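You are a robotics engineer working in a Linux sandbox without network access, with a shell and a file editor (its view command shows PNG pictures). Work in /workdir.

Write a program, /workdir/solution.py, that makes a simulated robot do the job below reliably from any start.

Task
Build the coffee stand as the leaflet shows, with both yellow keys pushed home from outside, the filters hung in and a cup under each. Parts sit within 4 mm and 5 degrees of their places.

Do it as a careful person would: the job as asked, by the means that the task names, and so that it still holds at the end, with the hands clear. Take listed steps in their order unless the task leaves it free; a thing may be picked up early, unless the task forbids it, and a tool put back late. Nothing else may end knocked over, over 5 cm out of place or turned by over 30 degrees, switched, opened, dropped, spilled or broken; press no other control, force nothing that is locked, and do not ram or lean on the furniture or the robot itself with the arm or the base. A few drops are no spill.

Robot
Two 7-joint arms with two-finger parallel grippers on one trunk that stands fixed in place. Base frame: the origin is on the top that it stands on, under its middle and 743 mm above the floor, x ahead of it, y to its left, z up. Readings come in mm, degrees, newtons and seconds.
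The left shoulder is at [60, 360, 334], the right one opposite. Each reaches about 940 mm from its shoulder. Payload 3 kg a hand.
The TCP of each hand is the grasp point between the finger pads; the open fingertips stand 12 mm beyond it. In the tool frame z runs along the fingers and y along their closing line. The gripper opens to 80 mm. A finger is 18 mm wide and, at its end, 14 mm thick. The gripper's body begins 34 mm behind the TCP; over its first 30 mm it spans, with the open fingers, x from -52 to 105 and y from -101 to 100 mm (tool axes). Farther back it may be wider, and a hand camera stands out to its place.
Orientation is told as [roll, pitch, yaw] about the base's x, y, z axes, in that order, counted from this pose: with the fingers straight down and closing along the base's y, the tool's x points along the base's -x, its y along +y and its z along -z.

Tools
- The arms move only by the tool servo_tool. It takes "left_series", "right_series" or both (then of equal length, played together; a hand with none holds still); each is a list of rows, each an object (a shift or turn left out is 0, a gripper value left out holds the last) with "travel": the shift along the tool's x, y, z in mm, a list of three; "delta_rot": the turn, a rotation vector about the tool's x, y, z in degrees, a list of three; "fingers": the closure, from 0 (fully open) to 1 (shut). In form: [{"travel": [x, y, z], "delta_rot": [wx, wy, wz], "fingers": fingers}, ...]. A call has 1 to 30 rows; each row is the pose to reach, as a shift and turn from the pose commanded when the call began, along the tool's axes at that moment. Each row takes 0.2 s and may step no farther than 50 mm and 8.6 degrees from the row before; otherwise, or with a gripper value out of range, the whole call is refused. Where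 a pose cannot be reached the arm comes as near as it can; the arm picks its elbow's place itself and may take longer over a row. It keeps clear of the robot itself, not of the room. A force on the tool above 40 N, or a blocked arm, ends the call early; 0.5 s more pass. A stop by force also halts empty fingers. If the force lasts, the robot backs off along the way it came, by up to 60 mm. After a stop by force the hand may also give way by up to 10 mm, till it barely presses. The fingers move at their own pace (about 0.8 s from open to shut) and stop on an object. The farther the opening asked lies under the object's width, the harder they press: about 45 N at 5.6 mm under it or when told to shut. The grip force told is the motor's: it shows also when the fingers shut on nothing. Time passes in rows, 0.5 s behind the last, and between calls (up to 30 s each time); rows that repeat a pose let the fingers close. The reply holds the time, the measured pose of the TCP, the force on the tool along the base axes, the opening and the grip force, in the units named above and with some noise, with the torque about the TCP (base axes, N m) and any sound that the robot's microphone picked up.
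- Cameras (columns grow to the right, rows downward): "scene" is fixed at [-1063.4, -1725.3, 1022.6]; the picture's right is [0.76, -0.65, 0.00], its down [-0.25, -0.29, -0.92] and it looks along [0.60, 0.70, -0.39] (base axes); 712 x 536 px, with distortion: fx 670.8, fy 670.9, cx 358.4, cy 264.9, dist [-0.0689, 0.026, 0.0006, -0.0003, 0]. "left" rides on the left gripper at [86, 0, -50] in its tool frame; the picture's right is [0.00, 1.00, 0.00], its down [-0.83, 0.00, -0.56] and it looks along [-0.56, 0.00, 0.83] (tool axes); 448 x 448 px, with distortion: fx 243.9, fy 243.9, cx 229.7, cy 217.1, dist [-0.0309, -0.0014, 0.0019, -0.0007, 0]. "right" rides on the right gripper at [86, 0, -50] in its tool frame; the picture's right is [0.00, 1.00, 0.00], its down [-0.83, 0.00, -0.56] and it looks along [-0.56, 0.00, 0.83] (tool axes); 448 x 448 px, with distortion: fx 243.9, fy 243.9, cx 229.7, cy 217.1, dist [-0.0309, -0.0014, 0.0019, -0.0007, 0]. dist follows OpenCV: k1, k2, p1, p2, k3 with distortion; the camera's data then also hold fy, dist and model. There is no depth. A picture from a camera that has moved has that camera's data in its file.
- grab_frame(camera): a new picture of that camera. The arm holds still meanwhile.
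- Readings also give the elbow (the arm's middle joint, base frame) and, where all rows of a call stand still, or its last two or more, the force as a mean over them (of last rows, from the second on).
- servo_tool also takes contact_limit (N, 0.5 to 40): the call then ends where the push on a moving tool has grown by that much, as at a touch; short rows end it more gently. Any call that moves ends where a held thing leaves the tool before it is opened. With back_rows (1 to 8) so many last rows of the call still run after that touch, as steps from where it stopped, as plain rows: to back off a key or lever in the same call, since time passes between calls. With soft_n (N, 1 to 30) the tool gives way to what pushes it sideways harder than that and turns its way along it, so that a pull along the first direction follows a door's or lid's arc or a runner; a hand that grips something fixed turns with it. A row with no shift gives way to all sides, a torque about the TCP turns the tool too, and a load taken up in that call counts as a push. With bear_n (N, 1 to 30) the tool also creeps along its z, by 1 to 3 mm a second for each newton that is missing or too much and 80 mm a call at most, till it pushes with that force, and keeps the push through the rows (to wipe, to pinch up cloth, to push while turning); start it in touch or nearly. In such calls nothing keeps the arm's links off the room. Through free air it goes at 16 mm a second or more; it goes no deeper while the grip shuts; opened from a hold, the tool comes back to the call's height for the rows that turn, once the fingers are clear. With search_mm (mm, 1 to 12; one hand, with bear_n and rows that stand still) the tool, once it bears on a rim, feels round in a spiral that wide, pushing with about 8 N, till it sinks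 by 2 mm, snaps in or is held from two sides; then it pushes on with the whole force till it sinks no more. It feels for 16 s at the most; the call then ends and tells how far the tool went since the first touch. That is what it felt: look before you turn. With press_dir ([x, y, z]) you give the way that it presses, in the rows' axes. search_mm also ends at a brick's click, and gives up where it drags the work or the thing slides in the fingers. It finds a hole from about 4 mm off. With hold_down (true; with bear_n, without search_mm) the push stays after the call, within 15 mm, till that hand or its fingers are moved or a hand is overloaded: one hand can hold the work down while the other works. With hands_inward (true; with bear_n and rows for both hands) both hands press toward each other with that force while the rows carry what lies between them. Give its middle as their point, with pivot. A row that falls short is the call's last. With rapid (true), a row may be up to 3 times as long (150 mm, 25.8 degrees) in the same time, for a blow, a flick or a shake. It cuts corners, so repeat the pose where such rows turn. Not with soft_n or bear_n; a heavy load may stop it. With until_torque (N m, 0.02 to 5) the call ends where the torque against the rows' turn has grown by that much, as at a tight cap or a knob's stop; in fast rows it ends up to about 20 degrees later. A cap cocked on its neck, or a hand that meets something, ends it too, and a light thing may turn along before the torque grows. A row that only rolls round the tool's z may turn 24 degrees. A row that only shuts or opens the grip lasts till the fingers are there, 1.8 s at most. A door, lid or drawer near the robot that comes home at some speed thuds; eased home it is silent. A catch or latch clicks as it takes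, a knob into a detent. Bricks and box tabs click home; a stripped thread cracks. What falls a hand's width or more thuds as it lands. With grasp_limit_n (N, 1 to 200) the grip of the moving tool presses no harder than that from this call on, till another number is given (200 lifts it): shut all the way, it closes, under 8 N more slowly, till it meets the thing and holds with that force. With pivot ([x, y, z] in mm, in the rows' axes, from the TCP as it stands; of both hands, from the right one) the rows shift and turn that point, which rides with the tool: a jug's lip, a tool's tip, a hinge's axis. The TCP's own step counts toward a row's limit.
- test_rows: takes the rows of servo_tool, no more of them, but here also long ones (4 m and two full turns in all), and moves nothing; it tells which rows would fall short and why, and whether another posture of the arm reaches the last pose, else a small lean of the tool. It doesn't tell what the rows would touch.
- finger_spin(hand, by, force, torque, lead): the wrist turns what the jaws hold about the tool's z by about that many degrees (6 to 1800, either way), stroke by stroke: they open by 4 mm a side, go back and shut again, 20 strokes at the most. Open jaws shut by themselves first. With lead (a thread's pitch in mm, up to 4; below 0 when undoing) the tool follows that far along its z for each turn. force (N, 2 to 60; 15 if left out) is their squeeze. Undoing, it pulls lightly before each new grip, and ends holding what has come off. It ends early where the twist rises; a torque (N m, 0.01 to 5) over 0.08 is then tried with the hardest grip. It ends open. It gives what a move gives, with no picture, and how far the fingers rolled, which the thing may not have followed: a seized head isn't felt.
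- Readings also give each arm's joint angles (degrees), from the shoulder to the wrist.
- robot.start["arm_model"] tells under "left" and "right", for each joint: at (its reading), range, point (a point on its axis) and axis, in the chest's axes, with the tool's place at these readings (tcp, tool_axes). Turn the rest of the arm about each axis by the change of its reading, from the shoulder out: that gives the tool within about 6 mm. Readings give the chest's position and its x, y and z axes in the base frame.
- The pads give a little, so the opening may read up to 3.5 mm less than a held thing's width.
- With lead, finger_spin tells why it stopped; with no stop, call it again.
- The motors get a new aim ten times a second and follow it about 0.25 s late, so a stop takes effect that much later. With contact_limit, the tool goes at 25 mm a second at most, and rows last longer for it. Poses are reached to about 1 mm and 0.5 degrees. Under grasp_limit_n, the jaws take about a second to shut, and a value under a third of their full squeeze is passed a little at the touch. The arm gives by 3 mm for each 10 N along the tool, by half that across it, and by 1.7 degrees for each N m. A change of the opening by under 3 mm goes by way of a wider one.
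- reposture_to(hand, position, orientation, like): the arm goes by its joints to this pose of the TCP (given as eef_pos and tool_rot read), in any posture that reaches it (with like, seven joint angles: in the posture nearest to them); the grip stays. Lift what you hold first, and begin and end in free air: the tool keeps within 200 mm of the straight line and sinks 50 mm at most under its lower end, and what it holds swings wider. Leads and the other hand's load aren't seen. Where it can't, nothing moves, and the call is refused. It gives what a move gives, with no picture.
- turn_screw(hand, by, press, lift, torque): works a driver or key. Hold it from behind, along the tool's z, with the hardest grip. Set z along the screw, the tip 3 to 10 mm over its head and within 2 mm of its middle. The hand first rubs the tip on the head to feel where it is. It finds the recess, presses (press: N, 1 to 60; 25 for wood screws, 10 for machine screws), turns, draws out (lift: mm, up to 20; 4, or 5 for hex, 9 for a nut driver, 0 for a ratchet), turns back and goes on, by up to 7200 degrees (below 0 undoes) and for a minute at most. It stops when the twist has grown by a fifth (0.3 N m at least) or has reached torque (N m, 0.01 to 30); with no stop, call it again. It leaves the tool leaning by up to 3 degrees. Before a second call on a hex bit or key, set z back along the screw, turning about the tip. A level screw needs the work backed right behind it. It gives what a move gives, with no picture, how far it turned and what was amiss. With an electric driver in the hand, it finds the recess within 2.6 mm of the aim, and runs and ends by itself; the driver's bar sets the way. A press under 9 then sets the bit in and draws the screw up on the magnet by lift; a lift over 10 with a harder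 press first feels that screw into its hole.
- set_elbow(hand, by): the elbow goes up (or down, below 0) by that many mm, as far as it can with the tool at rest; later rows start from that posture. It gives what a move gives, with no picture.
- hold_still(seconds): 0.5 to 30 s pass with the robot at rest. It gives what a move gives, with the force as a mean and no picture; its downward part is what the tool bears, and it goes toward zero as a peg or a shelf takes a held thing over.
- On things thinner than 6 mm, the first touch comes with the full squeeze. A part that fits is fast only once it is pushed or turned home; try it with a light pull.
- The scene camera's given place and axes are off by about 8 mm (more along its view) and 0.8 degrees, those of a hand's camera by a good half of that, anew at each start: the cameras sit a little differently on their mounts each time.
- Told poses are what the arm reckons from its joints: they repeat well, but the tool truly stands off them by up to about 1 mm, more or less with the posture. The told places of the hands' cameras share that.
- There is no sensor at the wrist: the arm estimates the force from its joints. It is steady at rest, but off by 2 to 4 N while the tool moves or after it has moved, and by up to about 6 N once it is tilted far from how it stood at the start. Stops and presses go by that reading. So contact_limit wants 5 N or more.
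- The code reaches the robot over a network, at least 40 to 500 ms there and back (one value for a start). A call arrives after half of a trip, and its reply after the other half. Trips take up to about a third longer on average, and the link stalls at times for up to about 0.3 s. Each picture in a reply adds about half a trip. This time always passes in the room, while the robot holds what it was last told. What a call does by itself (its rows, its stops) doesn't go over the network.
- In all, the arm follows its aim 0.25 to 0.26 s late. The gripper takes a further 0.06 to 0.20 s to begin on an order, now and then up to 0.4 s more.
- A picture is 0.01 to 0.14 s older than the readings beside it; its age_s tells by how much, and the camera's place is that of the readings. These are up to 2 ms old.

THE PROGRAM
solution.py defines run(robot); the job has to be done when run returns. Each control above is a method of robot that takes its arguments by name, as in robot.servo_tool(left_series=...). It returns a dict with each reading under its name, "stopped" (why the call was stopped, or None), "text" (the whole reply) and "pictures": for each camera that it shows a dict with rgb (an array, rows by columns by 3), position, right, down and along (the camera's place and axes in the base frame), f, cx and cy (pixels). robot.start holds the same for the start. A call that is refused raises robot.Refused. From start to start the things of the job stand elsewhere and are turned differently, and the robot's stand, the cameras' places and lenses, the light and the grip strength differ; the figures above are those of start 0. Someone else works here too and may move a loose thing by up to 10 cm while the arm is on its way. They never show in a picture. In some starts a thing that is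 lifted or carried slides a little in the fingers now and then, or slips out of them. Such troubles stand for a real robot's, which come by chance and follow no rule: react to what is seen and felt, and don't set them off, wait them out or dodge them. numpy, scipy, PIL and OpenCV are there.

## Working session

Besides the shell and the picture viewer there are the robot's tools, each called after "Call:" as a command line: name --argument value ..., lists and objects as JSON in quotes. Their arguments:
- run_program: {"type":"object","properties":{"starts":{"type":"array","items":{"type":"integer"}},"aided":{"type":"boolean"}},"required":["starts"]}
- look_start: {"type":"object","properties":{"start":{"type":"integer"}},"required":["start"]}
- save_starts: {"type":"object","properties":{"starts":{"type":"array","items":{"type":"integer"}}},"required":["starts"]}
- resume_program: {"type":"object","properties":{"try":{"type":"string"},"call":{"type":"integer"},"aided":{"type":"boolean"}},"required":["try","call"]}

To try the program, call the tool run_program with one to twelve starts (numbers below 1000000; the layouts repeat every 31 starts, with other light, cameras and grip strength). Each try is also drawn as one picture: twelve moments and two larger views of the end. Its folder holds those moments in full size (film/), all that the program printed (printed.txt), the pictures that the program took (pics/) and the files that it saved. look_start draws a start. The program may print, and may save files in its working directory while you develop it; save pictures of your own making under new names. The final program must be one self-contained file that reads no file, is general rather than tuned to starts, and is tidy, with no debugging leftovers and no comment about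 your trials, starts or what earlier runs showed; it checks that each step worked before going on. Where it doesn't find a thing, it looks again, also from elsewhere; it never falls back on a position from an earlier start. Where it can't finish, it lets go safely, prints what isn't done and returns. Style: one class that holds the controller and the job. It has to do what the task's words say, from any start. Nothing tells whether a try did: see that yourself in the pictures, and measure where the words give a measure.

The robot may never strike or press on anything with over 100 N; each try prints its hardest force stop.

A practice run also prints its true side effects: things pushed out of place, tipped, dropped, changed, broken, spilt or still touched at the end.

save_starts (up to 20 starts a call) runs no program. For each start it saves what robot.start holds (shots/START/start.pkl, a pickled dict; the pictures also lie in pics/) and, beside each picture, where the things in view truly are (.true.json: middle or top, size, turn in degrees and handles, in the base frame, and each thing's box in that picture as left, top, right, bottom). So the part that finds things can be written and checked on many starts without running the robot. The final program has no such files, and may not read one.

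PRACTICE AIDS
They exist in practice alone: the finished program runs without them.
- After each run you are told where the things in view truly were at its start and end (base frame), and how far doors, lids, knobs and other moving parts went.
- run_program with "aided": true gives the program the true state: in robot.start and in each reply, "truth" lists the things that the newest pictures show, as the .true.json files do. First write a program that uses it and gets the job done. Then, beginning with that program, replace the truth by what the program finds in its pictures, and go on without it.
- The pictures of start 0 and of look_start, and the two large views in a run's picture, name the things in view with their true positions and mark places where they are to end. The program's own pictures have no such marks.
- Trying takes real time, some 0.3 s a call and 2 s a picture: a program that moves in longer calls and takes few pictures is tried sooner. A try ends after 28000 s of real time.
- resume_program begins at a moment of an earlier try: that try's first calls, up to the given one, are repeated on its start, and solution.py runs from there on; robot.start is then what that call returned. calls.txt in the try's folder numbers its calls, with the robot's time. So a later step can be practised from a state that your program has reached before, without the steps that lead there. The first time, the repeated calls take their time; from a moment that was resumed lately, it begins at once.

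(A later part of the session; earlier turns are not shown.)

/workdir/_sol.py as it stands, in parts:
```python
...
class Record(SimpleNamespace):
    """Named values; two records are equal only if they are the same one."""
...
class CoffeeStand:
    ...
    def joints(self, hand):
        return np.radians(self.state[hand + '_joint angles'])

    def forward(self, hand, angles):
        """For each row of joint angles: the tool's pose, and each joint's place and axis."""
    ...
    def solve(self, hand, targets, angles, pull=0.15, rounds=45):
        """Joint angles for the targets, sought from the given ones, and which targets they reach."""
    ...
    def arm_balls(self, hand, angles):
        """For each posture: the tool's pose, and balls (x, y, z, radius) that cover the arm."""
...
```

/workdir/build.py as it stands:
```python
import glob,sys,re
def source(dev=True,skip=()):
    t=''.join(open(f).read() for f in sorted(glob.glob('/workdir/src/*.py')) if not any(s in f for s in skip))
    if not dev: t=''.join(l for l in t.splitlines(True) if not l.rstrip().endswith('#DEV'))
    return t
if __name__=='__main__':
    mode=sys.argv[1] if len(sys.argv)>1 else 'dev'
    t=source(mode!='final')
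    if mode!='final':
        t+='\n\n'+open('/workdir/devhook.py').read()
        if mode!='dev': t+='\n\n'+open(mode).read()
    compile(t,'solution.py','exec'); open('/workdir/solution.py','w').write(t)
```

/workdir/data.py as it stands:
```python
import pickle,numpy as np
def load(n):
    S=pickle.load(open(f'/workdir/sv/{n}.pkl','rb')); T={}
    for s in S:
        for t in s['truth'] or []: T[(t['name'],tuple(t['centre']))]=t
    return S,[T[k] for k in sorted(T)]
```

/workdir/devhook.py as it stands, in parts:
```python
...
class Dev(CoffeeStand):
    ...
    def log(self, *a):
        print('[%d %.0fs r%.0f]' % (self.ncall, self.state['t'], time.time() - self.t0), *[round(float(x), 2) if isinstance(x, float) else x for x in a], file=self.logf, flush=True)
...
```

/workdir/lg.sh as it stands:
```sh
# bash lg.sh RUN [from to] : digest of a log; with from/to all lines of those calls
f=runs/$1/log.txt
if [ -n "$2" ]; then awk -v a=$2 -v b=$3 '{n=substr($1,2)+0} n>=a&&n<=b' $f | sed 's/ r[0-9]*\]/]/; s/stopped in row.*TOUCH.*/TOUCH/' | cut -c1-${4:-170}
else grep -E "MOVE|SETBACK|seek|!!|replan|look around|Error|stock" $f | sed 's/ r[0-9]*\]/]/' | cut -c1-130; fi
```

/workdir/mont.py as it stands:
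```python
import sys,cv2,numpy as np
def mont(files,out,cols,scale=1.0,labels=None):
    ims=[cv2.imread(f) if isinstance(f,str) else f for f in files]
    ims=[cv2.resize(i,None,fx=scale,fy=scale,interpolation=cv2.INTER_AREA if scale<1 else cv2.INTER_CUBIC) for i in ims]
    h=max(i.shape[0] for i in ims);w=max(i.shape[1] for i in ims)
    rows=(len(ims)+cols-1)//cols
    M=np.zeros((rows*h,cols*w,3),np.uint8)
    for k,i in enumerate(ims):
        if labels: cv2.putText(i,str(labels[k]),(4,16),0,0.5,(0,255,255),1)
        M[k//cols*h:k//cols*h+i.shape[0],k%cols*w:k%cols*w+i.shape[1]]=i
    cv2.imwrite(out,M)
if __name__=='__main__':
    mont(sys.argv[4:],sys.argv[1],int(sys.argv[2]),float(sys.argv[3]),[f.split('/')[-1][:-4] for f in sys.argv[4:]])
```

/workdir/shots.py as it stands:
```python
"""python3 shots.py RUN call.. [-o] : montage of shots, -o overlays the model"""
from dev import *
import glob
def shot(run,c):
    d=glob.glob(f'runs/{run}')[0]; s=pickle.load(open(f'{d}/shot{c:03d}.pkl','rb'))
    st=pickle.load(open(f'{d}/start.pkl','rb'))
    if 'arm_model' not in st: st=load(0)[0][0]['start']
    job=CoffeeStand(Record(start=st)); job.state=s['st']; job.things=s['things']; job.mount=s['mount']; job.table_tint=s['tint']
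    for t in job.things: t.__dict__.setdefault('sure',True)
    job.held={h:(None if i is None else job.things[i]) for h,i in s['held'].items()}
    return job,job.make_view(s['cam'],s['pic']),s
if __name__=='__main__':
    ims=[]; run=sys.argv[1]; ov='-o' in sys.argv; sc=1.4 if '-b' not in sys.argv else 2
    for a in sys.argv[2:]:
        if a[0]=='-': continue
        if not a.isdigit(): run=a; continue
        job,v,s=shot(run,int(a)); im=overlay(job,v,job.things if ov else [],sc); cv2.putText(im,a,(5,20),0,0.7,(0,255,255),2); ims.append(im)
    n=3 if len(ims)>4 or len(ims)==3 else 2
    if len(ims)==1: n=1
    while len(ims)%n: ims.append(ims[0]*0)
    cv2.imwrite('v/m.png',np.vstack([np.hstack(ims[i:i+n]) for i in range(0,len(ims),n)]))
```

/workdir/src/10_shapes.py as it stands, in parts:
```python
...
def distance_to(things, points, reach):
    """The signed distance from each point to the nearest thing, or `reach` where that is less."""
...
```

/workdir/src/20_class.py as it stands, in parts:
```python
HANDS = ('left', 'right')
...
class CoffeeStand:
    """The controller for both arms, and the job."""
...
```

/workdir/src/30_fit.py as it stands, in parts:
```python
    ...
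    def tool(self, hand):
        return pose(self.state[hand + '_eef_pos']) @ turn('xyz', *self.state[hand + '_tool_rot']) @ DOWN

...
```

View /workdir/runs/015_start1/film/11_645s.png

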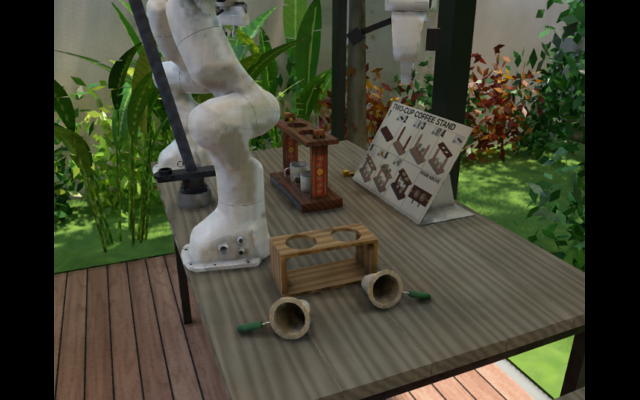

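```bash
cd /workdir; bash lg.sh 015_start1 129 138 200; bash lg.sh 015_start1 313 326 220; grep -h TEXT runs/015_*/log.txt | sed 's/.*TEXT//' | sed 's/[0-9.]\+/N/g' | sort | uniq -c | sort -rn | head -20
```

```text
[129 208s]   look l
[129 208s] confirm base 0.73 0.73 222 [0.7 0. ]
[129 208s] CHECKPOINT 129
[129 208s] MOVE upright left to 1 True [338.9  74.5  10. ] cost 2.3 w 50
[130 211s]   servo l  [339.  -50.8 129.5] F [ 0.  -3.  -0.5] op 73.6 
[131 213s]   repos l dq=1 [376.2  39.1 113.3] F [ 0.2 -4.2 -0.7] op 73.6 
[132 215s]   repos l dq=1 [389.7 124.4 103. ] F [ 0.6 -1.9  0.1] op 73.6 
[133 216s]   repos l dq=3 [382.4 197.5  98.7] F [-0.2 -2.7 -0.9] op 73.6 
[134 216s]   look l
[134 216s] confirm upright 0.91 0.91 245 [0.5 0.1]
[135 218s]   servo l  [360.8 199.2  52.6] F [ 0.8 -3.6  0.1] op 73.6 
[136 220s]   servo l contac=7 [350.6 198.9  28.7] F [ 1.2 -4.9  1.3] op 73.6 TOUCH
[137 222s]   servo l  [360.9 199.1  51.7] F [-0.4 -4.3 -1.3] op 73.6 
[138 223s]   servo l  [381.8 198.4  99. ] F [-1.5 -2.5 -1.9] op 73.6 
[138 223s] SETBACK the hand met something on its way in
[138 223s] CHECKPOINT 138
[313 492s]   look r
[313 492s] stand [('ba', 0.17, 3), ('bo', 0.75, 147), ('up', 0.0, 0), ('up', 0.78, 68)] [-0.5  0.1] 0.0
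[313 492s] set key True [0.4 0. ]
[313 492s]     truth [([552.0, 51.0, 11.0], -176.0, 0), ([340.0, 75.0, 225.0], 90.0, 0)] [([339.0, -51.0, 15.0], -90.0)] mine [([339.6, 74.4, 225.0], -90), ([554.5, 49.9, 11.0], 4)]
[313 492s] CHECKPOINT 313
[313 492s] MOVE key left to -1 True [ 341.2 -182.6  214. ] cost 1.1 w 16
[314 496s]   repos r dq=1 [ 535.8 -346.1  395.5] F [0.1 0.7 1.9] op 33.6 
[315 498s]   repos r dq=2 [ 293.4 -691.6  459.3] F [-1.5  1.3  2. ] op 33.6 
[316 500s]   servo l  [291.6 691.9 459. ] F [ 0.5 -1.6  0.1] op 34.0 
[317 503s]   repos l dq=0 [491.7 571.2 379.3] F [ 1.  -0.8  1. ] op 34.0 
[318 505s]   repos l dq=7 [594.8 330.2 280.6] F [-0.6 -1.9  0.1] op 34.0 
[319 507s]   repos l dq=1 [534.7  49.2 173.6] F [ 1.2 -1.   0. ] op 34.0 
[320 509s]   repos l dq=1 [535.6  49.2 103.9] F [ 0.9 -2.  -0.2] op 34.0 
[321 509s]   look l
[321 509s] confirm key 0.82 0.82 120 [1.8 0.5]
[322 510s]   servo l  [534.4  48.7  54.5] F [ 0.5 -1.3  0.7] op 34.0 
[322 510s]      TEXT the left forearm leant on something, up to 6 N
[323 512s]   servo l contac=7 [539.4  45.6  55.8] F [ 0.8 -2.2  0.8] op 34.0 stopped in row 3 (left hand): the arm was blocked (forearm on something outside); the commanded pose is now th
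[323 512s]      TEXT the left forearm leant on something, up to 45 N | hardest press of base, trunk or arm so far: 44 N | stops so far: 1
[324 513s]   servo l  [533.9  50.7 102.3] F [ 1.2 -2.5 -0.4] op 34.0 
[324 513s]      TEXT the left forearm leant on something, up to 9 N | hardest press of base, trunk or arm so far: 44 N | stops so far: 1
[324 513s] SETBACK the hand met something on its way in
[324 513s] CHECKPOINT 324
[325 514s]   repos l dq=5 [576.4 105.4 217.5] F [ 2.5 -1.7  0.8] op 34.0 
[325 514s]      TEXT hardest press of base, trunk or arm so far: 44 N | stops so far: 1
[326 514s]   look l
    314  stops so far: N, the hardest at N N
     54  hardest press of base, trunk or arm so far: N N | stops so far: N
     12  the left forearm leant on something, up to N N | hardest press of base, trunk or arm so far: N N | stops so far: N
      3  the left tool went since the first touch: [N, -N, -N]
      1  the right tool went since the first touch: [N, -N, -N]
      1  the right tool went since the first touch: [-N, N, -N] | stops so far: N, the hardest at N N
      1  the left forearm leant on something, up to N N
```

```bash
cd /workdir; cat dev.py; cat > t20.py <<'E'
from shots import *
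job,v,s=shot('015_start1',321)
h='left'; q=job.joints(h); print(np.degrees(q))
for z in (104,80,60,54,44,14):
    T=job.tool(h); T[2,3]=z
    q2=job.solve(h,T[None],q[None],pull=0,rounds=20)[0]
    tools,balls=job.arm_balls(h,q2)
    d=distance_to(job.things,balls[0,:,:3],200)-balls[0,:,3]
    print(z,np.degrees(q2[0]),d.round())
print(balls[0].round())
print(job.forward(h,q2)[1][0])
E
python3 t20.py; grep -n "joint" runs/015_start1/calls.txt | head -3; sed -n 320,324p runs/015_start1/calls.txt | cut -c1-400
```

```text
import build,pickle,time,sys
open('/workdir/_sol.py','w').write(build.source())
import _sol
from _sol import *
from data import load
from mont import mont
np.set_printoptions(precision=2,suppress=True,linewidth=200)
KIND={'cloth filter':'filter','coffee stand base':'base','enamel cup':'cup','filter board':'board','filter drying rack':'rack','leaflet':'leaflet','painted upright':'upright','tenon key':'key'}
def mk(n,extra=()):
    S,T=load(n); job=CoffeeStand(Record(start=S[0]['start'])); V=[]
    for s in list(S)+list(extra):
        job.state=s['st']; V.append(job.make_view(s['cam'],s['pic']))
    return job,V,T
def true_thing(t):
    k=KIND[t['name']]; P=pose([*t['centre'][:2],0])@turn('z',t['yaw'])
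    if k=='rack': P=P@turn('z',90)
    if k=='key': P=P@turn('z',180)@shift(-7)
    if k=='cup': P=P@shift(-11.5)
    if k=='upright': P=P@shift(-114,0,7)
    if k=='leaflet': P=P@turn('z',90)@shift(-78)
    return part(k,P)
def overlay(job,view,things,scale=2,crop=None,gain=None,flip=True):
    im=view.rgb[...,::-1].astype(float); im=np.clip(im*(gain or 110/np.median(im)),0,255).astype(np.uint8)
    x0=y0=0
    if crop is not None:
        c=job.project(view,np.array([crop[0]],float))[0]; r=crop[1]; x0,y0=int(c[0]-r),int(c[1]-r)
        im=cv2.warpAffine(im,np.float32([[1,0,-x0],[0,1,-y0]]),(2*r,2*r))
    im=cv2.resize(im,None,fx=scale,fy=scale,interpolation=cv2.INTER_CUBIC)
    for t in things:
        if t.kind not in LOOKS: continue
        p,d=job.visible_edges(t,view,[o for o in job.things if o is not t])
        if len(p):
            for u in (job.project(view,carry(t.pose,p))-[x0,y0]+.5)*scale-.5:
                cv2.circle(im,(int(u[0]*16),int(u[1]*16)),14,(255,0,255) if t.kind!='upright' else (255,255,0),-1,cv2.LINE_AA,4)
    return np.ascontiguousarray(im[::-1,::-1]) if flip else im
def calib(job,V,T):
    for h in HANDS: job.find_pads(h,[v for v in V if v.hand==h][:6])
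    th=[true_thing(t) for t in T]; job.things+=[t for t in th if t.kind not in('filter','upright')]
    bb=[t for t in th if t.kind in('base','board')]
    job.fit(bb,V,reaches=(6,5,4,3,2,2,2),calibrate=True); return th,bb
def dm(job,h):
    D=inverse(MOUNT)@job.mount[h]; return np.r_[D[:3,3],np.degrees(Rotation.from_matrix(D[:3,:3]).as_rotvec())]
def true_c(t):
    return np.array(t['centre'])
def my_c(job,t):
    c={'filter':(32,0,-35),'leaflet':(96,0,133),'cup':(11.5,0,29)}.get(t.kind)
    return job.middle(t) if c is None else carry(t.pose,c)
def compare(job,T,full=False):
    out=[]
    for t in T:
        k=KIND[t['name']]; c=[x for x in job.things if x.kind==k]
        if not c: out.append(k+':MISSING'); continue
        b=min(c,key=lambda x:np.linalg.norm(my_c(job,x)-t['centre'])); e=np.linalg.norm(my_c(job,b)-t['centre'])
        dy=heading(b.pose)-t['yaw']+{'key':180,'rack':90,'leaflet':-90}.get(k,0); m=180 if k in('base','board','rack') else 360
        dy=(dy+m/2)%m-m/2
        if k=='upright': dy=0 if abs(heading(b.pose))<70 else 180
        if k=='filter': dy=np.degrees(np.arccos(b.pose[2,2]))-t['tilt']
        bad=e>5 or abs(dy)>5
        if bad or full: out.append('%s%s %.1f/%.0f/%.2f'%('!!' if bad else '',k[:2],e,dy,b.match))
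    return ' '.join(out)
def world(n):
    job,V,T=mk(n); th,job.mount,job.table_tint=pickle.load(open(f'sv/w{n}.pkl','rb'))
    job.things=[t for t in th if t.kind!='filter']+pickle.load(open('sv/filters.pkl','rb'))[n]
    job.things=[part(t.kind,t.pose) for t in job.things]+[part('beyond',np.eye(4))]
    for u in job.all('upright'):
        if abs(heading(u.pose))>90: u.pose=u.pose@shift(228)@turn('z',180)
        t=min([t for t in T if KIND[t['name']]=='upright'],key=lambda t:np.linalg.norm(job.middle(u)-t['centre'])); u.pose=moved(u.pose,t['centre']-job.middle(u))
    return job,V,T
def desc(p):
    if p is None: return 'NONE'
    a=p.thing.pose@p.grasp.pose; b=p.goal.pose@p.grasp.pose
    return '%s%.1f x%d t%d/%d'%(p.hand[0],p.cost,p.grasp.pose[0,3],np.degrees(np.arccos(min(1,-a[2,2]))),np.degrees(np.arccos(min(1,-b[2,2]))))
[  20.8   24.4   12.1  123.4   -9.1   32.9 -136.7]
104 [  20.78   24.39   12.07  123.4    -9.1    32.88 -136.68] [-68. -68. -26.  38. 101. 136. 134. 134. 140. 140. 140. 158. 158. 152.  62.  84. 116.]
80 [  21.38   27.47   11.25  122.99  -10.24   30.25 -135.89] [-68. -68. -26.  37. 101. 136. 134. 134. 140. 140. 140. 158. 158. 137.  43.  69. 105.]
60 [  21.88   30.13   10.55  122.44  -11.17   28.17 -135.23] [-68. -68. -26.  37. 101. 136. 134. 134. 140. 140. 140. 158. 158. 126.  30.  60.  98.]
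54 [  22.04   30.94   10.34  122.24  -11.45   27.56 -135.03] [-68. -68. -26.  37. 100. 136. 134. 134. 140. 140. 140. 158. 155. 123.  26.  57.  97.]
44 [  22.29   32.31    9.99  121.87  -11.9    26.57 -134.71] [-68. -68. -26.  37. 100. 136. 134. 134. 140. 140. 140. 158. 149. 118.  21.  54.  95.]
14 [  23.04   36.51    8.95  120.5   -13.21   23.75 -133.76] [-68. -68. -26.  37. 100. 136. 134. 134. 140. 140. 139. 158. 132. 107.  12.  49.  92.]
[[ 36. 305. 334.  68.]
 [ 83. 415. 334.  68.]
 [112. 338. 410.  64.]
 [146. 323. 461.  64.]
 [181. 309. 512.  64.]
 [216. 294. 562.  64.]
 [263. 206. 544.  66.]
 [313. 292. 535.  66.]
 [367. 203. 537.  60.]
 [390. 182. 467.  60.]
 [407. 166. 414.  60.]
 [469. 211. 379.  42.]
 [486. 196. 326.  42.]
 [503. 180. 273.  42.]
 [457.  94. 221.  55.]
 [490. 131. 221.  55.]
 [523. 166. 221.  55.]]
[[ 59.86 360.02 333.9 ]
 [ 59.86 360.02 333.9 ]
 [232.95 286.54 587.86]
 [288.17 249.03 539.43]
 [470.08 108.84 220.82]
 [470.08 108.84 220.82]
 [535.36  49.36 114.  ]]
320 508.8 s reposture_to
321 509.0 s grab_frame
322 510.5 s servo_tool
323 511.7 s servo_tool
324 513.0 s servo_tool
```

```bash
cd /workdir; cat > t21.py <<'E'
from dev import *
st=pickle.load(open('shots/1/start.pkl','rb')) if __import__('os').path.exists('shots/1/start.pkl') else None
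job=CoffeeStand(Record(start=st))
p=st['pictures']['scene']; im=np.ascontiguousarray(p['rgb'][...,::-1]); sc=3
im=cv2.resize(im,None,fx=sc,fy=sc,interpolation=cv2.INTER_CUBIC)
R=np.array([p['right'],p['down'],p['along']]); o=np.array(p['position'])
for h in HANDS:
    b=job.arm_balls(h,job.joints(h))[1][0]
    print(job.forward(h,job.joints(h))[2][0].round(2))
    for x in b[6:]:
        l=R@(x[:3]-o); u=(l[:2]/l[2]*p['f']+[p['cx'],p['cy']]+.5)*sc
        if h=='right': cv2.circle(im,(int(u[0]),int(u[1])),int(x[3]/l[2]*p['f']*sc),(0,0,255),1)
cv2.imwrite('v/m.png',im[:800,600:1700])
E
python3 t21.py
```

```text
[[ 0.    0.   -1.  ]
 [ 0.6   0.8   0.  ]
 [-0.24  0.18 -0.95]
 [ 0.65  0.76 -0.02]
 [-0.71  0.62  0.33]
 [ 0.66  0.75  0.  ]
 [-0.    0.    1.  ]]
[[ 0.    0.    1.  ]
 [ 0.49  0.87  0.  ]
 [-0.4   0.23  0.89]
 [ 0.47  0.88 -0.01]
 [ 0.72 -0.39 -0.57]
 [ 0.48  0.88 -0.  ]
 [-0.   -0.   -1.  ]]
```

View /workdir/v/m.png

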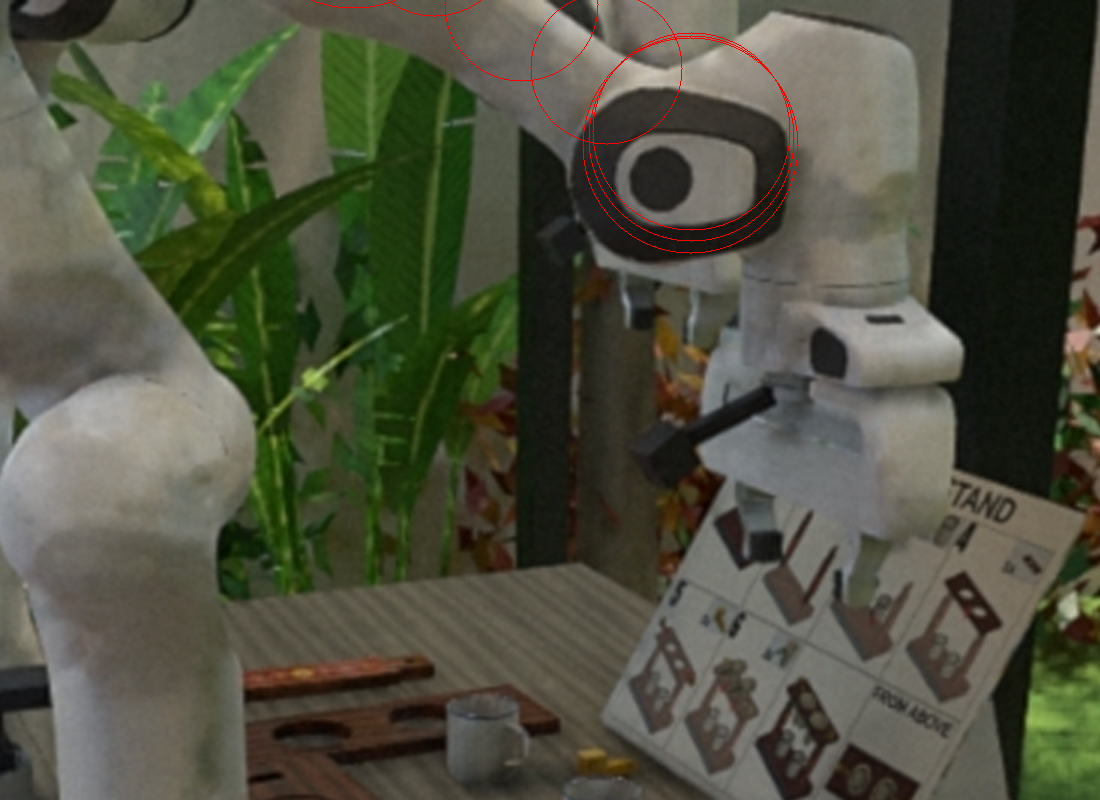

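```bash
cd /workdir; python3 - <<'E'
import cv2,glob,numpy as np
fs=sorted(glob.glob('runs/015_start1/film/*.png'))
ims=[cv2.imread(fs[i])[:300,100:560] for i in (2,4,7,9,10,1)]
cv2.imwrite('v/m.png',np.vstack([np.hstack(ims[:3]),np.hstack(ims[3:])]))
E
```

```text
(no output)
```

View /workdir/v/m.png

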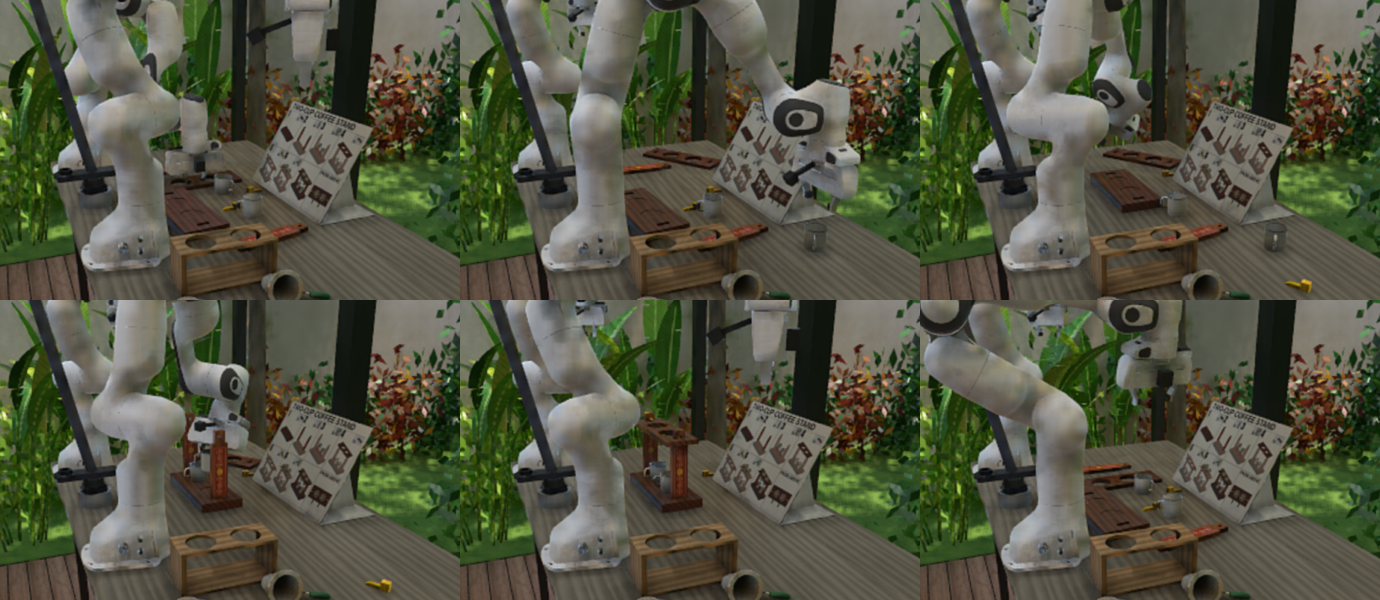

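```bash
cd /workdir; for r in 7 12 17; do echo == $r; grep -B4 -E "left the tool|slipped" runs/015_start$r/log.txt | grep -v CHECKP | sed 's/ r[0-9]*\]/]/' | cut -c1-150 | head -42; done
```

```text
== 7
[302 500s]   servo l  [332.  -80.1 111.4] F [ 3.7 -0.4 -1.7] op 79.5 
[303 502s]   servo l contac=7 [331.6 -80.4  70.7] F [ 2.2  0.6 -0.7] op 79.5 
[304 504s]   servo l  [331.5 -80.5  70.5] F [ 2.9 -0.4  0. ] op 54.5 
[305 505s]   servo l contac=25 [331.8 -80.3  81. ] F [ 3.7  1.3 -4.5] op 54.5 
[307 509s] SETBACK the cup slipped out of the fingers
== 12
[407 711s]   servo r  [ 625.1 -605.9   54.4] F [ 2.1 -0.6  0. ] op 33.6 
[408 713s]   servo r contac=7 [ 624.9 -605.8   13.8] F [ 1.1 -0.4  1.1] op 33.6 
[409 714s]   servo r  [ 624.8 -605.8   13.5] F [1.4 0.1 1.6] op 15.6 
[410 716s]   servo r contac=25 [ 625.1 -605.6   23.6] F [ 1.  -1.1 -0.6] op 15.6 
[412 720s] SETBACK the key slipped out of the fingers
[414 723s]   repos r dq=27 [ 623.8 -605.8  103.7] F [ 2.2 -1.4  0. ] op 0.0 stopped (right hand): the held thing left the tool; the commanded pose is 
--
[524 918s]   reposture_to left REFUSED it found no way there; nothing moved
[525 922s]   servo l contac=15 [409.9 149.6 356.2] F [-0.5  0.3 -1.9] op 15.6 
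[525 922s] SETBACK holding the left arm was stopped on its way: it found no way there; nothing moved
[526 932s]   servo l contac=10 [529.6 309.1 355.4] F [-1.3 -0.7 -1.9] op 15.6 
[528 941s] SETBACK the key slipped out of the fingers
== 17
[104 173s]   servo l  [238.  -44.7  45.2] F [ 1.  -1.7 -9.7] op 41.8 
[107 180s]   servo l  [302.7 -19.3  55.9] F [ 1.3 -0.5  2.5] op 59.8 
[108 181s]   servo l  [302.4 -19.5  81.1] F [ 0.6 -2.1  2.1] op 59.8 
[109 183s]   servo l  [301.9 -18.8 145.9] F [ 0.9 -1.7 -0.8] op 59.8 
[109 183s] SETBACK the base slipped out of the fingers
--
[194 323s]   servo r  [ 568.7 -366.2   42.6] F [-1.6 -0.3 -0.4] op 54.2 
[194 323s]      TEXT stops so far: 1, the hardest at 40 N
[195 324s]   servo r contac=25 [ 568.7 -366.8   52.4] F [ 0.7 -1.3 -2.8] op 54.2 
[195 324s]      TEXT stops so far: 1, the hardest at 40 N
[197 328s] SETBACK the cup slipped out of the fingers
```

```bash
cd /workdir; bash lg.sh 015_start17 98 112 200; sed -n '104,112p;194,199p' runs/015_start17/calls.txt; bash lg.sh 015_start12 410 415 260; bash lg.sh 015_start12 516 530 200; cat runs/015_start17/printed.txt | head
```

```text
[98 163s]   repos l dq=1 [520.5 324.7 287.1] F [ 2.6 -1.5 -0.4] op 59.8 
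[99 165s]   repos l dq=3 [237.8 -45.1 129.9] F [ 2.2 -1.2  1.9] op 59.8 
[100 165s]   look l
[100 165s] confirm base 0.79 0.79 217 [0.6 0. ]
[101 167s]   servo l  [237.6 -44.5  79.7] F [ 1.3 -1.7  1.4] op 59.8 
[102 169s]   servo l contac=7 [237.9 -45.3  39.9] F [-0.4 -1.9  1.5] op 59.8 TOUCH
[103 171s]   servo l  [238.1 -44.8  40.4] F [ 1.  -1.8  0.7] op 41.8 
[104 173s]   servo l  [238.  -44.7  45.2] F [ 1.  -1.7 -9.7] op 41.8 
[107 180s]   servo l  [302.7 -19.3  55.9] F [ 1.3 -0.5  2.5] op 59.8 
[108 181s]   servo l  [302.4 -19.5  81.1] F [ 0.6 -2.1  2.1] op 59.8 
[109 183s]   servo l  [301.9 -18.8 145.9] F [ 0.9 -1.7 -0.8] op 59.8 
[109 183s] SETBACK the base slipped out of the fingers
[109 183s] CHECKPOINT 109
[110 184s]   repos l dq=14 [326.5 -74.  221.6] F [ 0.7 -1.6  0.8] op 59.8 
[111 184s]   look l
[112 186s]   repos l dq=7 [398.5  44.8 196.3] F [ 2.1 -0.4  0.6] op 59.8 
104 172.6 s servo_tool
105 176.7 s servo_tool
106 178.4 s hold_still
107 179.9 s servo_tool
108 181.3 s servo_tool
109 182.6 s servo_tool
110 184.1 s reposture_to
111 184.3 s grab_frame
112 186.2 s reposture_to
194 322.9 s servo_tool
195 324.1 s servo_tool
196 326.4 s servo_tool
197 328.1 s hold_still
198 329.6 s reposture_to
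199 329.8 s grab_frame
[410 716s]   servo r contac=25 [ 625.1 -605.6   23.6] F [ 1.  -1.1 -0.6] op 15.6 
[412 720s] SETBACK the key slipped out of the fingers
[412 720s] CHECKPOINT 412
[414 723s]   repos r dq=27 [ 623.8 -605.8  103.7] F [ 2.2 -1.4  0. ] op 0.0 stopped (right hand): the held thing left the tool; the commanded pose is now the measured one
[415 725s]   servo r contac=15 [ 624.  -606.   143.6] F [1.2 0.5 0.7] op 0.0 
[516 906s]   servo l contac=15 [419.1 238.2 175.5] F [-1.3 -0.4 -0.5] op 15.6 
[516 906s] SETBACK holding the left arm was stopped on its way: it found no way there; nothing moved
[517 906s]   reposture_to left REFUSED it found no way there; nothing moved
[518 909s]   servo l contac=15 [414.3 244.4 203.9] F [-1.6  0.2 -1.7] op 15.6 
[518 909s] SETBACK holding the left arm was stopped on its way: it found no way there; nothing moved
[519 912s]   repos l dq=2 [473.6 108.4 262.6] F [-1.5 -0.4 -1.8] op 15.6 
[520 912s]   reposture_to left REFUSED it found no way there; nothing moved
[521 914s]   servo l contac=15 [452.5 121.6 293.2] F [-1.5 -2.  -1.9] op 15.6 
[521 914s] SETBACK holding the left arm was stopped on its way: it found no way there; nothing moved
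[522 914s]   reposture_to left REFUSED it found no way there; nothing moved
[523 918s]   servo l contac=15 [430.5 135.5 325. ] F [-0.9 -0.1 -1. ] op 15.6 
[523 918s] SETBACK holding the left arm was stopped on its way: it found no way there; nothing moved
[524 918s]   reposture_to left REFUSED it found no way there; nothing moved
[525 922s]   servo l contac=15 [409.9 149.6 356.2] F [-0.5  0.3 -1.9] op 15.6 
[525 922s] SETBACK holding the left arm was stopped on its way: it found no way there; nothing moved
[526 932s]   servo l contac=10 [529.6 309.1 355.4] F [-1.3 -0.7 -1.9] op 15.6 
[528 941s] SETBACK the key slipped out of the fingers
[528 941s] CHECKPOINT 528
[529 944s]   repos l dq=3 [601.5 584.6 378.9] F [ 1.4 -0.4  0. ] op 0.0 
[530 946s]   repos l dq=1 [410.  759.7 463.9] F [ 1.5 -1.6  0.7] op 0.0 
the base slipped out of the fingers
the cup slipped out of the fingers
a cup is nowhere to be seen
a cup is nowhere to be seen
no free way for the right arm
a cup is nowhere to be seen
```

```bash
cd /workdir; python3 - <<'E'
import re,collections
for r in ('015_start1','015_start12'):
    d=collections.defaultdict(lambda:[0,0,0]); pt=pr=0
    for l in open(f'runs/{r}/log.txt'):
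        m=re.match(r'\[(\d+) (\d+)s r(\d+)\]\s+(\S+)',l)
        if not m: continue
        t,rr=int(m[2]),int(m[3]); k=m[4]; d[k][0]+=1; d[k][1]+=t-pt; d[k][2]+=rr-pr; pt,pr=t,rr
    print(r,pt,pr,{k:v for k,v in d.items() if v[2]>5})
E
ls runs/015_start1/pics | wc -l; ls runs/015_start1/pics | head -5; du -sh runs; df -h . | tail -1; bash lg.sh 015_start12 | cut -c1-110
```

```text
015_start1 645 1012 {'repos': [172, 378, 467], 'look': [72, 0, 116], 'stock': [1, 0, 15], 'MOVE': [18, 0, 23], 'servo': [160, 267, 387]}
015_start12 1016 1708 {'repos': [221, 506, 663], 'look': [101, 0, 179], 'stock': [2, 0, 14], 'MOVE': [18, 0, 26], 'servo': [242, 497, 788], 'SETBACK': [16, 13, 22], 'reposture_to': [6, 0, 11]}
150
000_left.json
000_left.png
000_right.json
000_right.png
000_scene.json
1.2G	runs
/dev/vda        252G  2.9G   79G   4% /
[33 45s] stock [('base', array([265., -96.,  15.]), 0.94), ('board', array([364., 142.,   7.]), 0.94), ('rack'
[33 45s] MOVE cup right to None False [ 611.  -434.4    0. ] cost 4.7 w 55.5
[39 64s] SETBACK the hand met something on its way in
[50 80s] seek cup True [ 458.8 -217.6   28.9] [-0. -0.  1.]
[50 80s] MOVE cup right to None False [ 617.  -431.7    0. ] cost 8.9 w 55.5
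[72 124s] MOVE key right to None False [ 625.2 -618.1    0. ] cost 6.2 w 16
[86 148s] !! in-hand search 0.63 [5.7 2.1]
[93 158s] MOVE key left to None False [641.7 259.2   0. ] cost 4.1 w 16
[116 197s] MOVE base left to None False [348.6 -95.6   0. ] cost 0.2 w 43
[130 225s] MOVE filter left to None False [103.8 -54.3  37.5] cost 11.8 w 55
[155 266s] MOVE upright left to None False [386.2 515.7   7. ] cost 8.8 w 50
[177 305s] MOVE upright left to 1 True [343.3  29.1  10. ] cost 1.4 w 50
[199 338s] MOVE upright left to -1 True [ 354.4 -218.7   10. ] cost 2.3 w 50
[224 395s] SETBACK holding the upright does not go home
[235 424s] SETBACK holding the upright does not go home
[246 452s] SETBACK holding the upright does not go home
[257 470s] MOVE upright right to -1 True [ 354.1 -218.7   10. ] cost 3.7 w 50
[286 517s] MOVE cup right to 1 True [346.3 -41.1  27. ] cost 0.7 w 55.5
[307 553s] SETBACK holding the stand is not where it was
[328 585s] seek base True [348.5 -96.2  15. ] [ 0. -0.  1.]
[328 585s] MOVE cup right to 1 True [346.4 -44.2  27. ] cost 1.0 w 55.5
[351 622s] MOVE cup right to -1 True [ 351.4 -148.8   27. ] cost 4.1 w 55.5
[373 654s] MOVE board left to -1 True [348.4 -96.7 200. ] cost 0.7 w 38
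[400 697s] MOVE key right to 1 True [343.9  36.1 214. ] cost 0.3 w 16
[412 720s] SETBACK the key slipped out of the fingers
[423 737s] seek key True [ 624.3 -629.4   11. ] [-0. -0.  1.]
[423 737s] MOVE key left to -1 True [ 354.9 -227.7  214. ] cost 0.6 w 16
[450 779s] MOVE key right to 1 True [343.7  35.2 213.9] cost 1.5 w 16
[475 822s] SETBACK holding the key does not go in
[480 842s] SETBACK a thing could not be set down where it should be
[500 877s] seek key True [342.1 153.8  11. ] [0. 0. 1.]
[500 877s] MOVE key left to 1 True [343.7  35.8 213.5] cost 3.5 w 16
[516 906s] SETBACK holding the left arm was stopped on its way: it found no way there; nothing moved
[518 909s] SETBACK holding the left arm was stopped on its way: it found no way there; nothing moved
[521 914s] SETBACK holding the left arm was stopped on its way: it found no way there; nothing moved
[523 918s] SETBACK holding the left arm was stopped on its way: it found no way there; nothing moved
[525 922s] SETBACK holding the left arm was stopped on its way: it found no way there; nothing moved
[528 941s] SETBACK the key slipped out of the fingers
[541 967s] seek key False [549.2 307.9  20.7] [ 0.3 -0.4  0.9]
[574 1013s] stock [('base', array([349., -96.,  15.]), 0.58), ('board', array([349., -96., 206.]), 0.84), ('ra
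[574 1013s] SETBACK no way to put a key in its place
[574 1013s] SETBACK no way to put a key in its place
```

```bash
cd /workdir; bash lg.sh 015_start12 210 224 175; echo; bash lg.sh 015_start12 274 286 175 | grep -E "plug|stand|confirm|set|truth|sits";  bash lg.sh 015_start12 302 307 175 | grep -E "stand|confirm"; bash lg.sh 015_start12 462 480 175
```

```text
[210 359s]   servo l  [382.2 301.4 105.7] F [ 1.7 -0.6 -2.2] op 49.5 
[211 361s]   repos l dq=0 [381.2 301.1 425.2] F [ 1.2 -1.6 -2.5] op 49.5 
[212 363s]   repos l dq=2 [441.5  44.5 393.6] F [-1.  -0.3 -2.1] op 49.5 
[213 366s]   repos l dq=10 [ 435.6 -139.4  349.7] F [-2.9  2.1 -3.3] op 49.5 
[214 368s]   repos l dq=2 [ 353.7 -208.8  220.2] F [-1.2  0.4 -3.9] op 49.5 
[215 368s]   look l
[215 368s] confirm upright 0.87 0.87 221 [1.  0.4]
[215 368s] stand [('ba', 0.0, 0), ('up', 0.0, 0)] [0. 0.] 0.0
[216 369s]   servo l  [ 354.4 -207.4  219.9] F [-1.9  1.  -5.3] op 49.5 
[217 370s]   servo l  [ 353.9 -207.2  182.9] F [-1.5  0.8 -3. ] op 49.5 
[218 370s]   look l
[218 370s] confirm upright 0.87 0.92 212 [3.5 0.1]
[218 370s] stand [('ba', 0.09, 20), ('up', 0.0, 0)] [-0.1 -0. ] 0.1
[219 372s]   servo l  [ 353.6 -207.2  185.9] F [-1.   0.7 -3.9] op 49.5 
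[220 373s]   servo l contac=8 [ 354.  -207.3  176.9] F [-1.9  0.6 -1.3] op 49.5 TOUCH
[220 373s] plug short 22.84
[221 391s]   servo l bear_n=15 search=4 [ 354.1 -207.6  176.1] F [-2.9  1.1  5.3] op 49.5 
[221 391s]      TEXT the left tool went since the first touch: [0.6, -0.5, -0.6]
[221 391s] plug short after search 22.08
[222 392s]   servo l bear_n=20 [ 354.9 -209.   176. ] F [-3.8  0.6 19.5] op 49.5 
[222 392s] plug short after press 22.12 [ 1.3 -3.6 22.1]
[223 394s]   servo l  [ 354.4 -207.   175.8] F [-1.  -0.6 -1.4] op 49.5 
[224 395s]   servo l  [ 354.2 -208.7  219.5] F [-1.   1.2 -4.2] op 49.5 
[224 395s] SETBACK holding the upright does not go home

[276 504s] confirm upright 0.31 0.95 265 [9.3 0.9]
[276 504s] stand [('ba', 0.12, 2), ('up', 0.0, 0)] [-0.2 -0. ] 0.0
[279 507s] confirm upright 0.94 0.94 265 [0. 0.]
[279 507s] stand [('ba', 0.53, 19), ('up', 0.0, 0)] [ 0. -0.] 0.0
[281 511s] plug short 0.96
[282 512s] plug short after press 1.1 [-0.   0.7  1.1]
[286 517s] stand [('ba', 0.8, 86), ('up', 0.84, 214), ('up', 0.0, 0)] [-0.2  0.8] 0.0
[286 517s] confirm upright 0.91 0.91 217 [1.1 0.4]
[286 517s] sits upright True 1.6 0.4
[286 517s]     truth [([354.0, -221.0, 124.0], 92.0, 0), ([343.0, 29.0, 124.0], 92.0, 0)] [([348.0, -96.0, 15.0], -88.0)] mine [([353.7, -219.4, 124.7], -85), ([343.2, 31.8, 1
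[286 517s] set upright True [0.8 0. ]
[286 517s]     truth [([354.0, -221.0, 124.0], 92.0, 0), ([343.0, 29.0, 124.0], 92.0, 0)] [([348.0, -96.0, 15.0], -88.0)] mine [([353.6, -218.0, 124.0], -114), ([343.2, 31.8, 
[303 547s] confirm cup 0.74 0.87 278 [1.7 1. ]
[303 547s] stand [('ba', 0.6, 128), ('up', 0.62, 54), ('up', 0.09, 222)] [ 0.5 -0. ] 0.0
[306 551s] confirm cup 0.87 0.87 279 [0.1 0.6]
[306 551s] stand [('ba', 0.58, 132), ('up', 0.42, 17), ('up', 0.08, 188)] [0.2 0.1] 0.0
[307 553s] SETBACK holding the stand is not where it was
[462 802s]   repos r dq=1 [ 624.3 -610.4  177.4] F [-0.7 -0.7  2. ] op 15.3 
[463 804s]   repos r dq=1 [ 579.  -639.4  552.3] F [ 0.7 -0.3  1.7] op 15.3 
[464 807s]   repos r dq=13 [ 621.7 -215.9  404. ] F [ 1.4 -1.3  0.8] op 15.3 
[465 810s]   repos r dq=2 [342.1  89.1 281.1] F [ 2.7 -1.1  1. ] op 15.3 
[466 810s]   look r
[466 810s] confirm key 0.76 0.76 108 [0.9 4.3]
[466 810s] stand [('ba', 0.29, 6), ('bo', 0.8, 179), ('up', 0.0, 0), ('up', 0.74, 48)] [-0.1  0.3] 0.0
[467 811s]   servo r  [340.8  90.7 278.4] F [ 1.1 -0.6  0.9] op 15.3 
[468 813s]   servo r  [341.6  89.9 232.2] F [1.  0.1 1.3] op 15.3 
[469 813s]   look r
[469 813s] confirm key 0.75 0.75 107 [0.5 0.7]
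[469 813s] stand [('ba', 0.58, 21), ('bo', 0.84, 185), ('up', 0.0, 0), ('up', 0.83, 73)] [-0.1  0.3] 0.1
[470 814s]   servo r  [341.3  90.8 230.8] F [ 1.2 -0.2  1.1] op 15.3 
[471 815s]   servo r contac=6 [341.1  91.1 227.6] F [ 1.8 -0.7  0.7] op 15.3 TOUCH
[471 815s] key level 0.41
[472 816s]   servo r  [341.6  90.  228.7] F [ 0.3 -1.8  0.8] op 15.3 
[473 818s]   servo r contac=7 [342.1  64.9 229.4] F [ 0.7 -0.2  3.6] op 15.3 TOUCH
[474 820s]   servo r  [341.9  86.9 229.2] F [-0.7 -8.3  2.5] op 15.3 
[475 822s]   servo r  [342.   92.4 282. ] F [ 1.1 -0.6  0.8] op 15.3 
[475 822s] SETBACK holding the key does not go in
[476 826s]   servo r contac=10 [341.1 172.  281.6] F [-0.2 -0.8  1.9] op 15.3 
[477 838s]   servo r contac=8 [341.3 174.   16.4] F [0.6 0.2 1.7] op 15.3 TOUCH
[478 840s]   servo r  [341.6 174.   16.5] F [1.2 0.2 2.2] op 80.1 
[479 841s]   servo r  [341.7 186.2  38.2] F [ 1.6 -0.6  2. ] op 80.1 
[480 842s]   servo r  [339.  219.3  93.4] F [ 0.1 -1.9  0.3] op 80.1 
[480 842s] SETBACK a thing could not be set down where it should be
[480 842s] CHECKPOINT 480
```

```bash
cd /workdir; python3 shots.py 015_start12 215 218 279 303 306 469 -o
```

```text
(no output)
```

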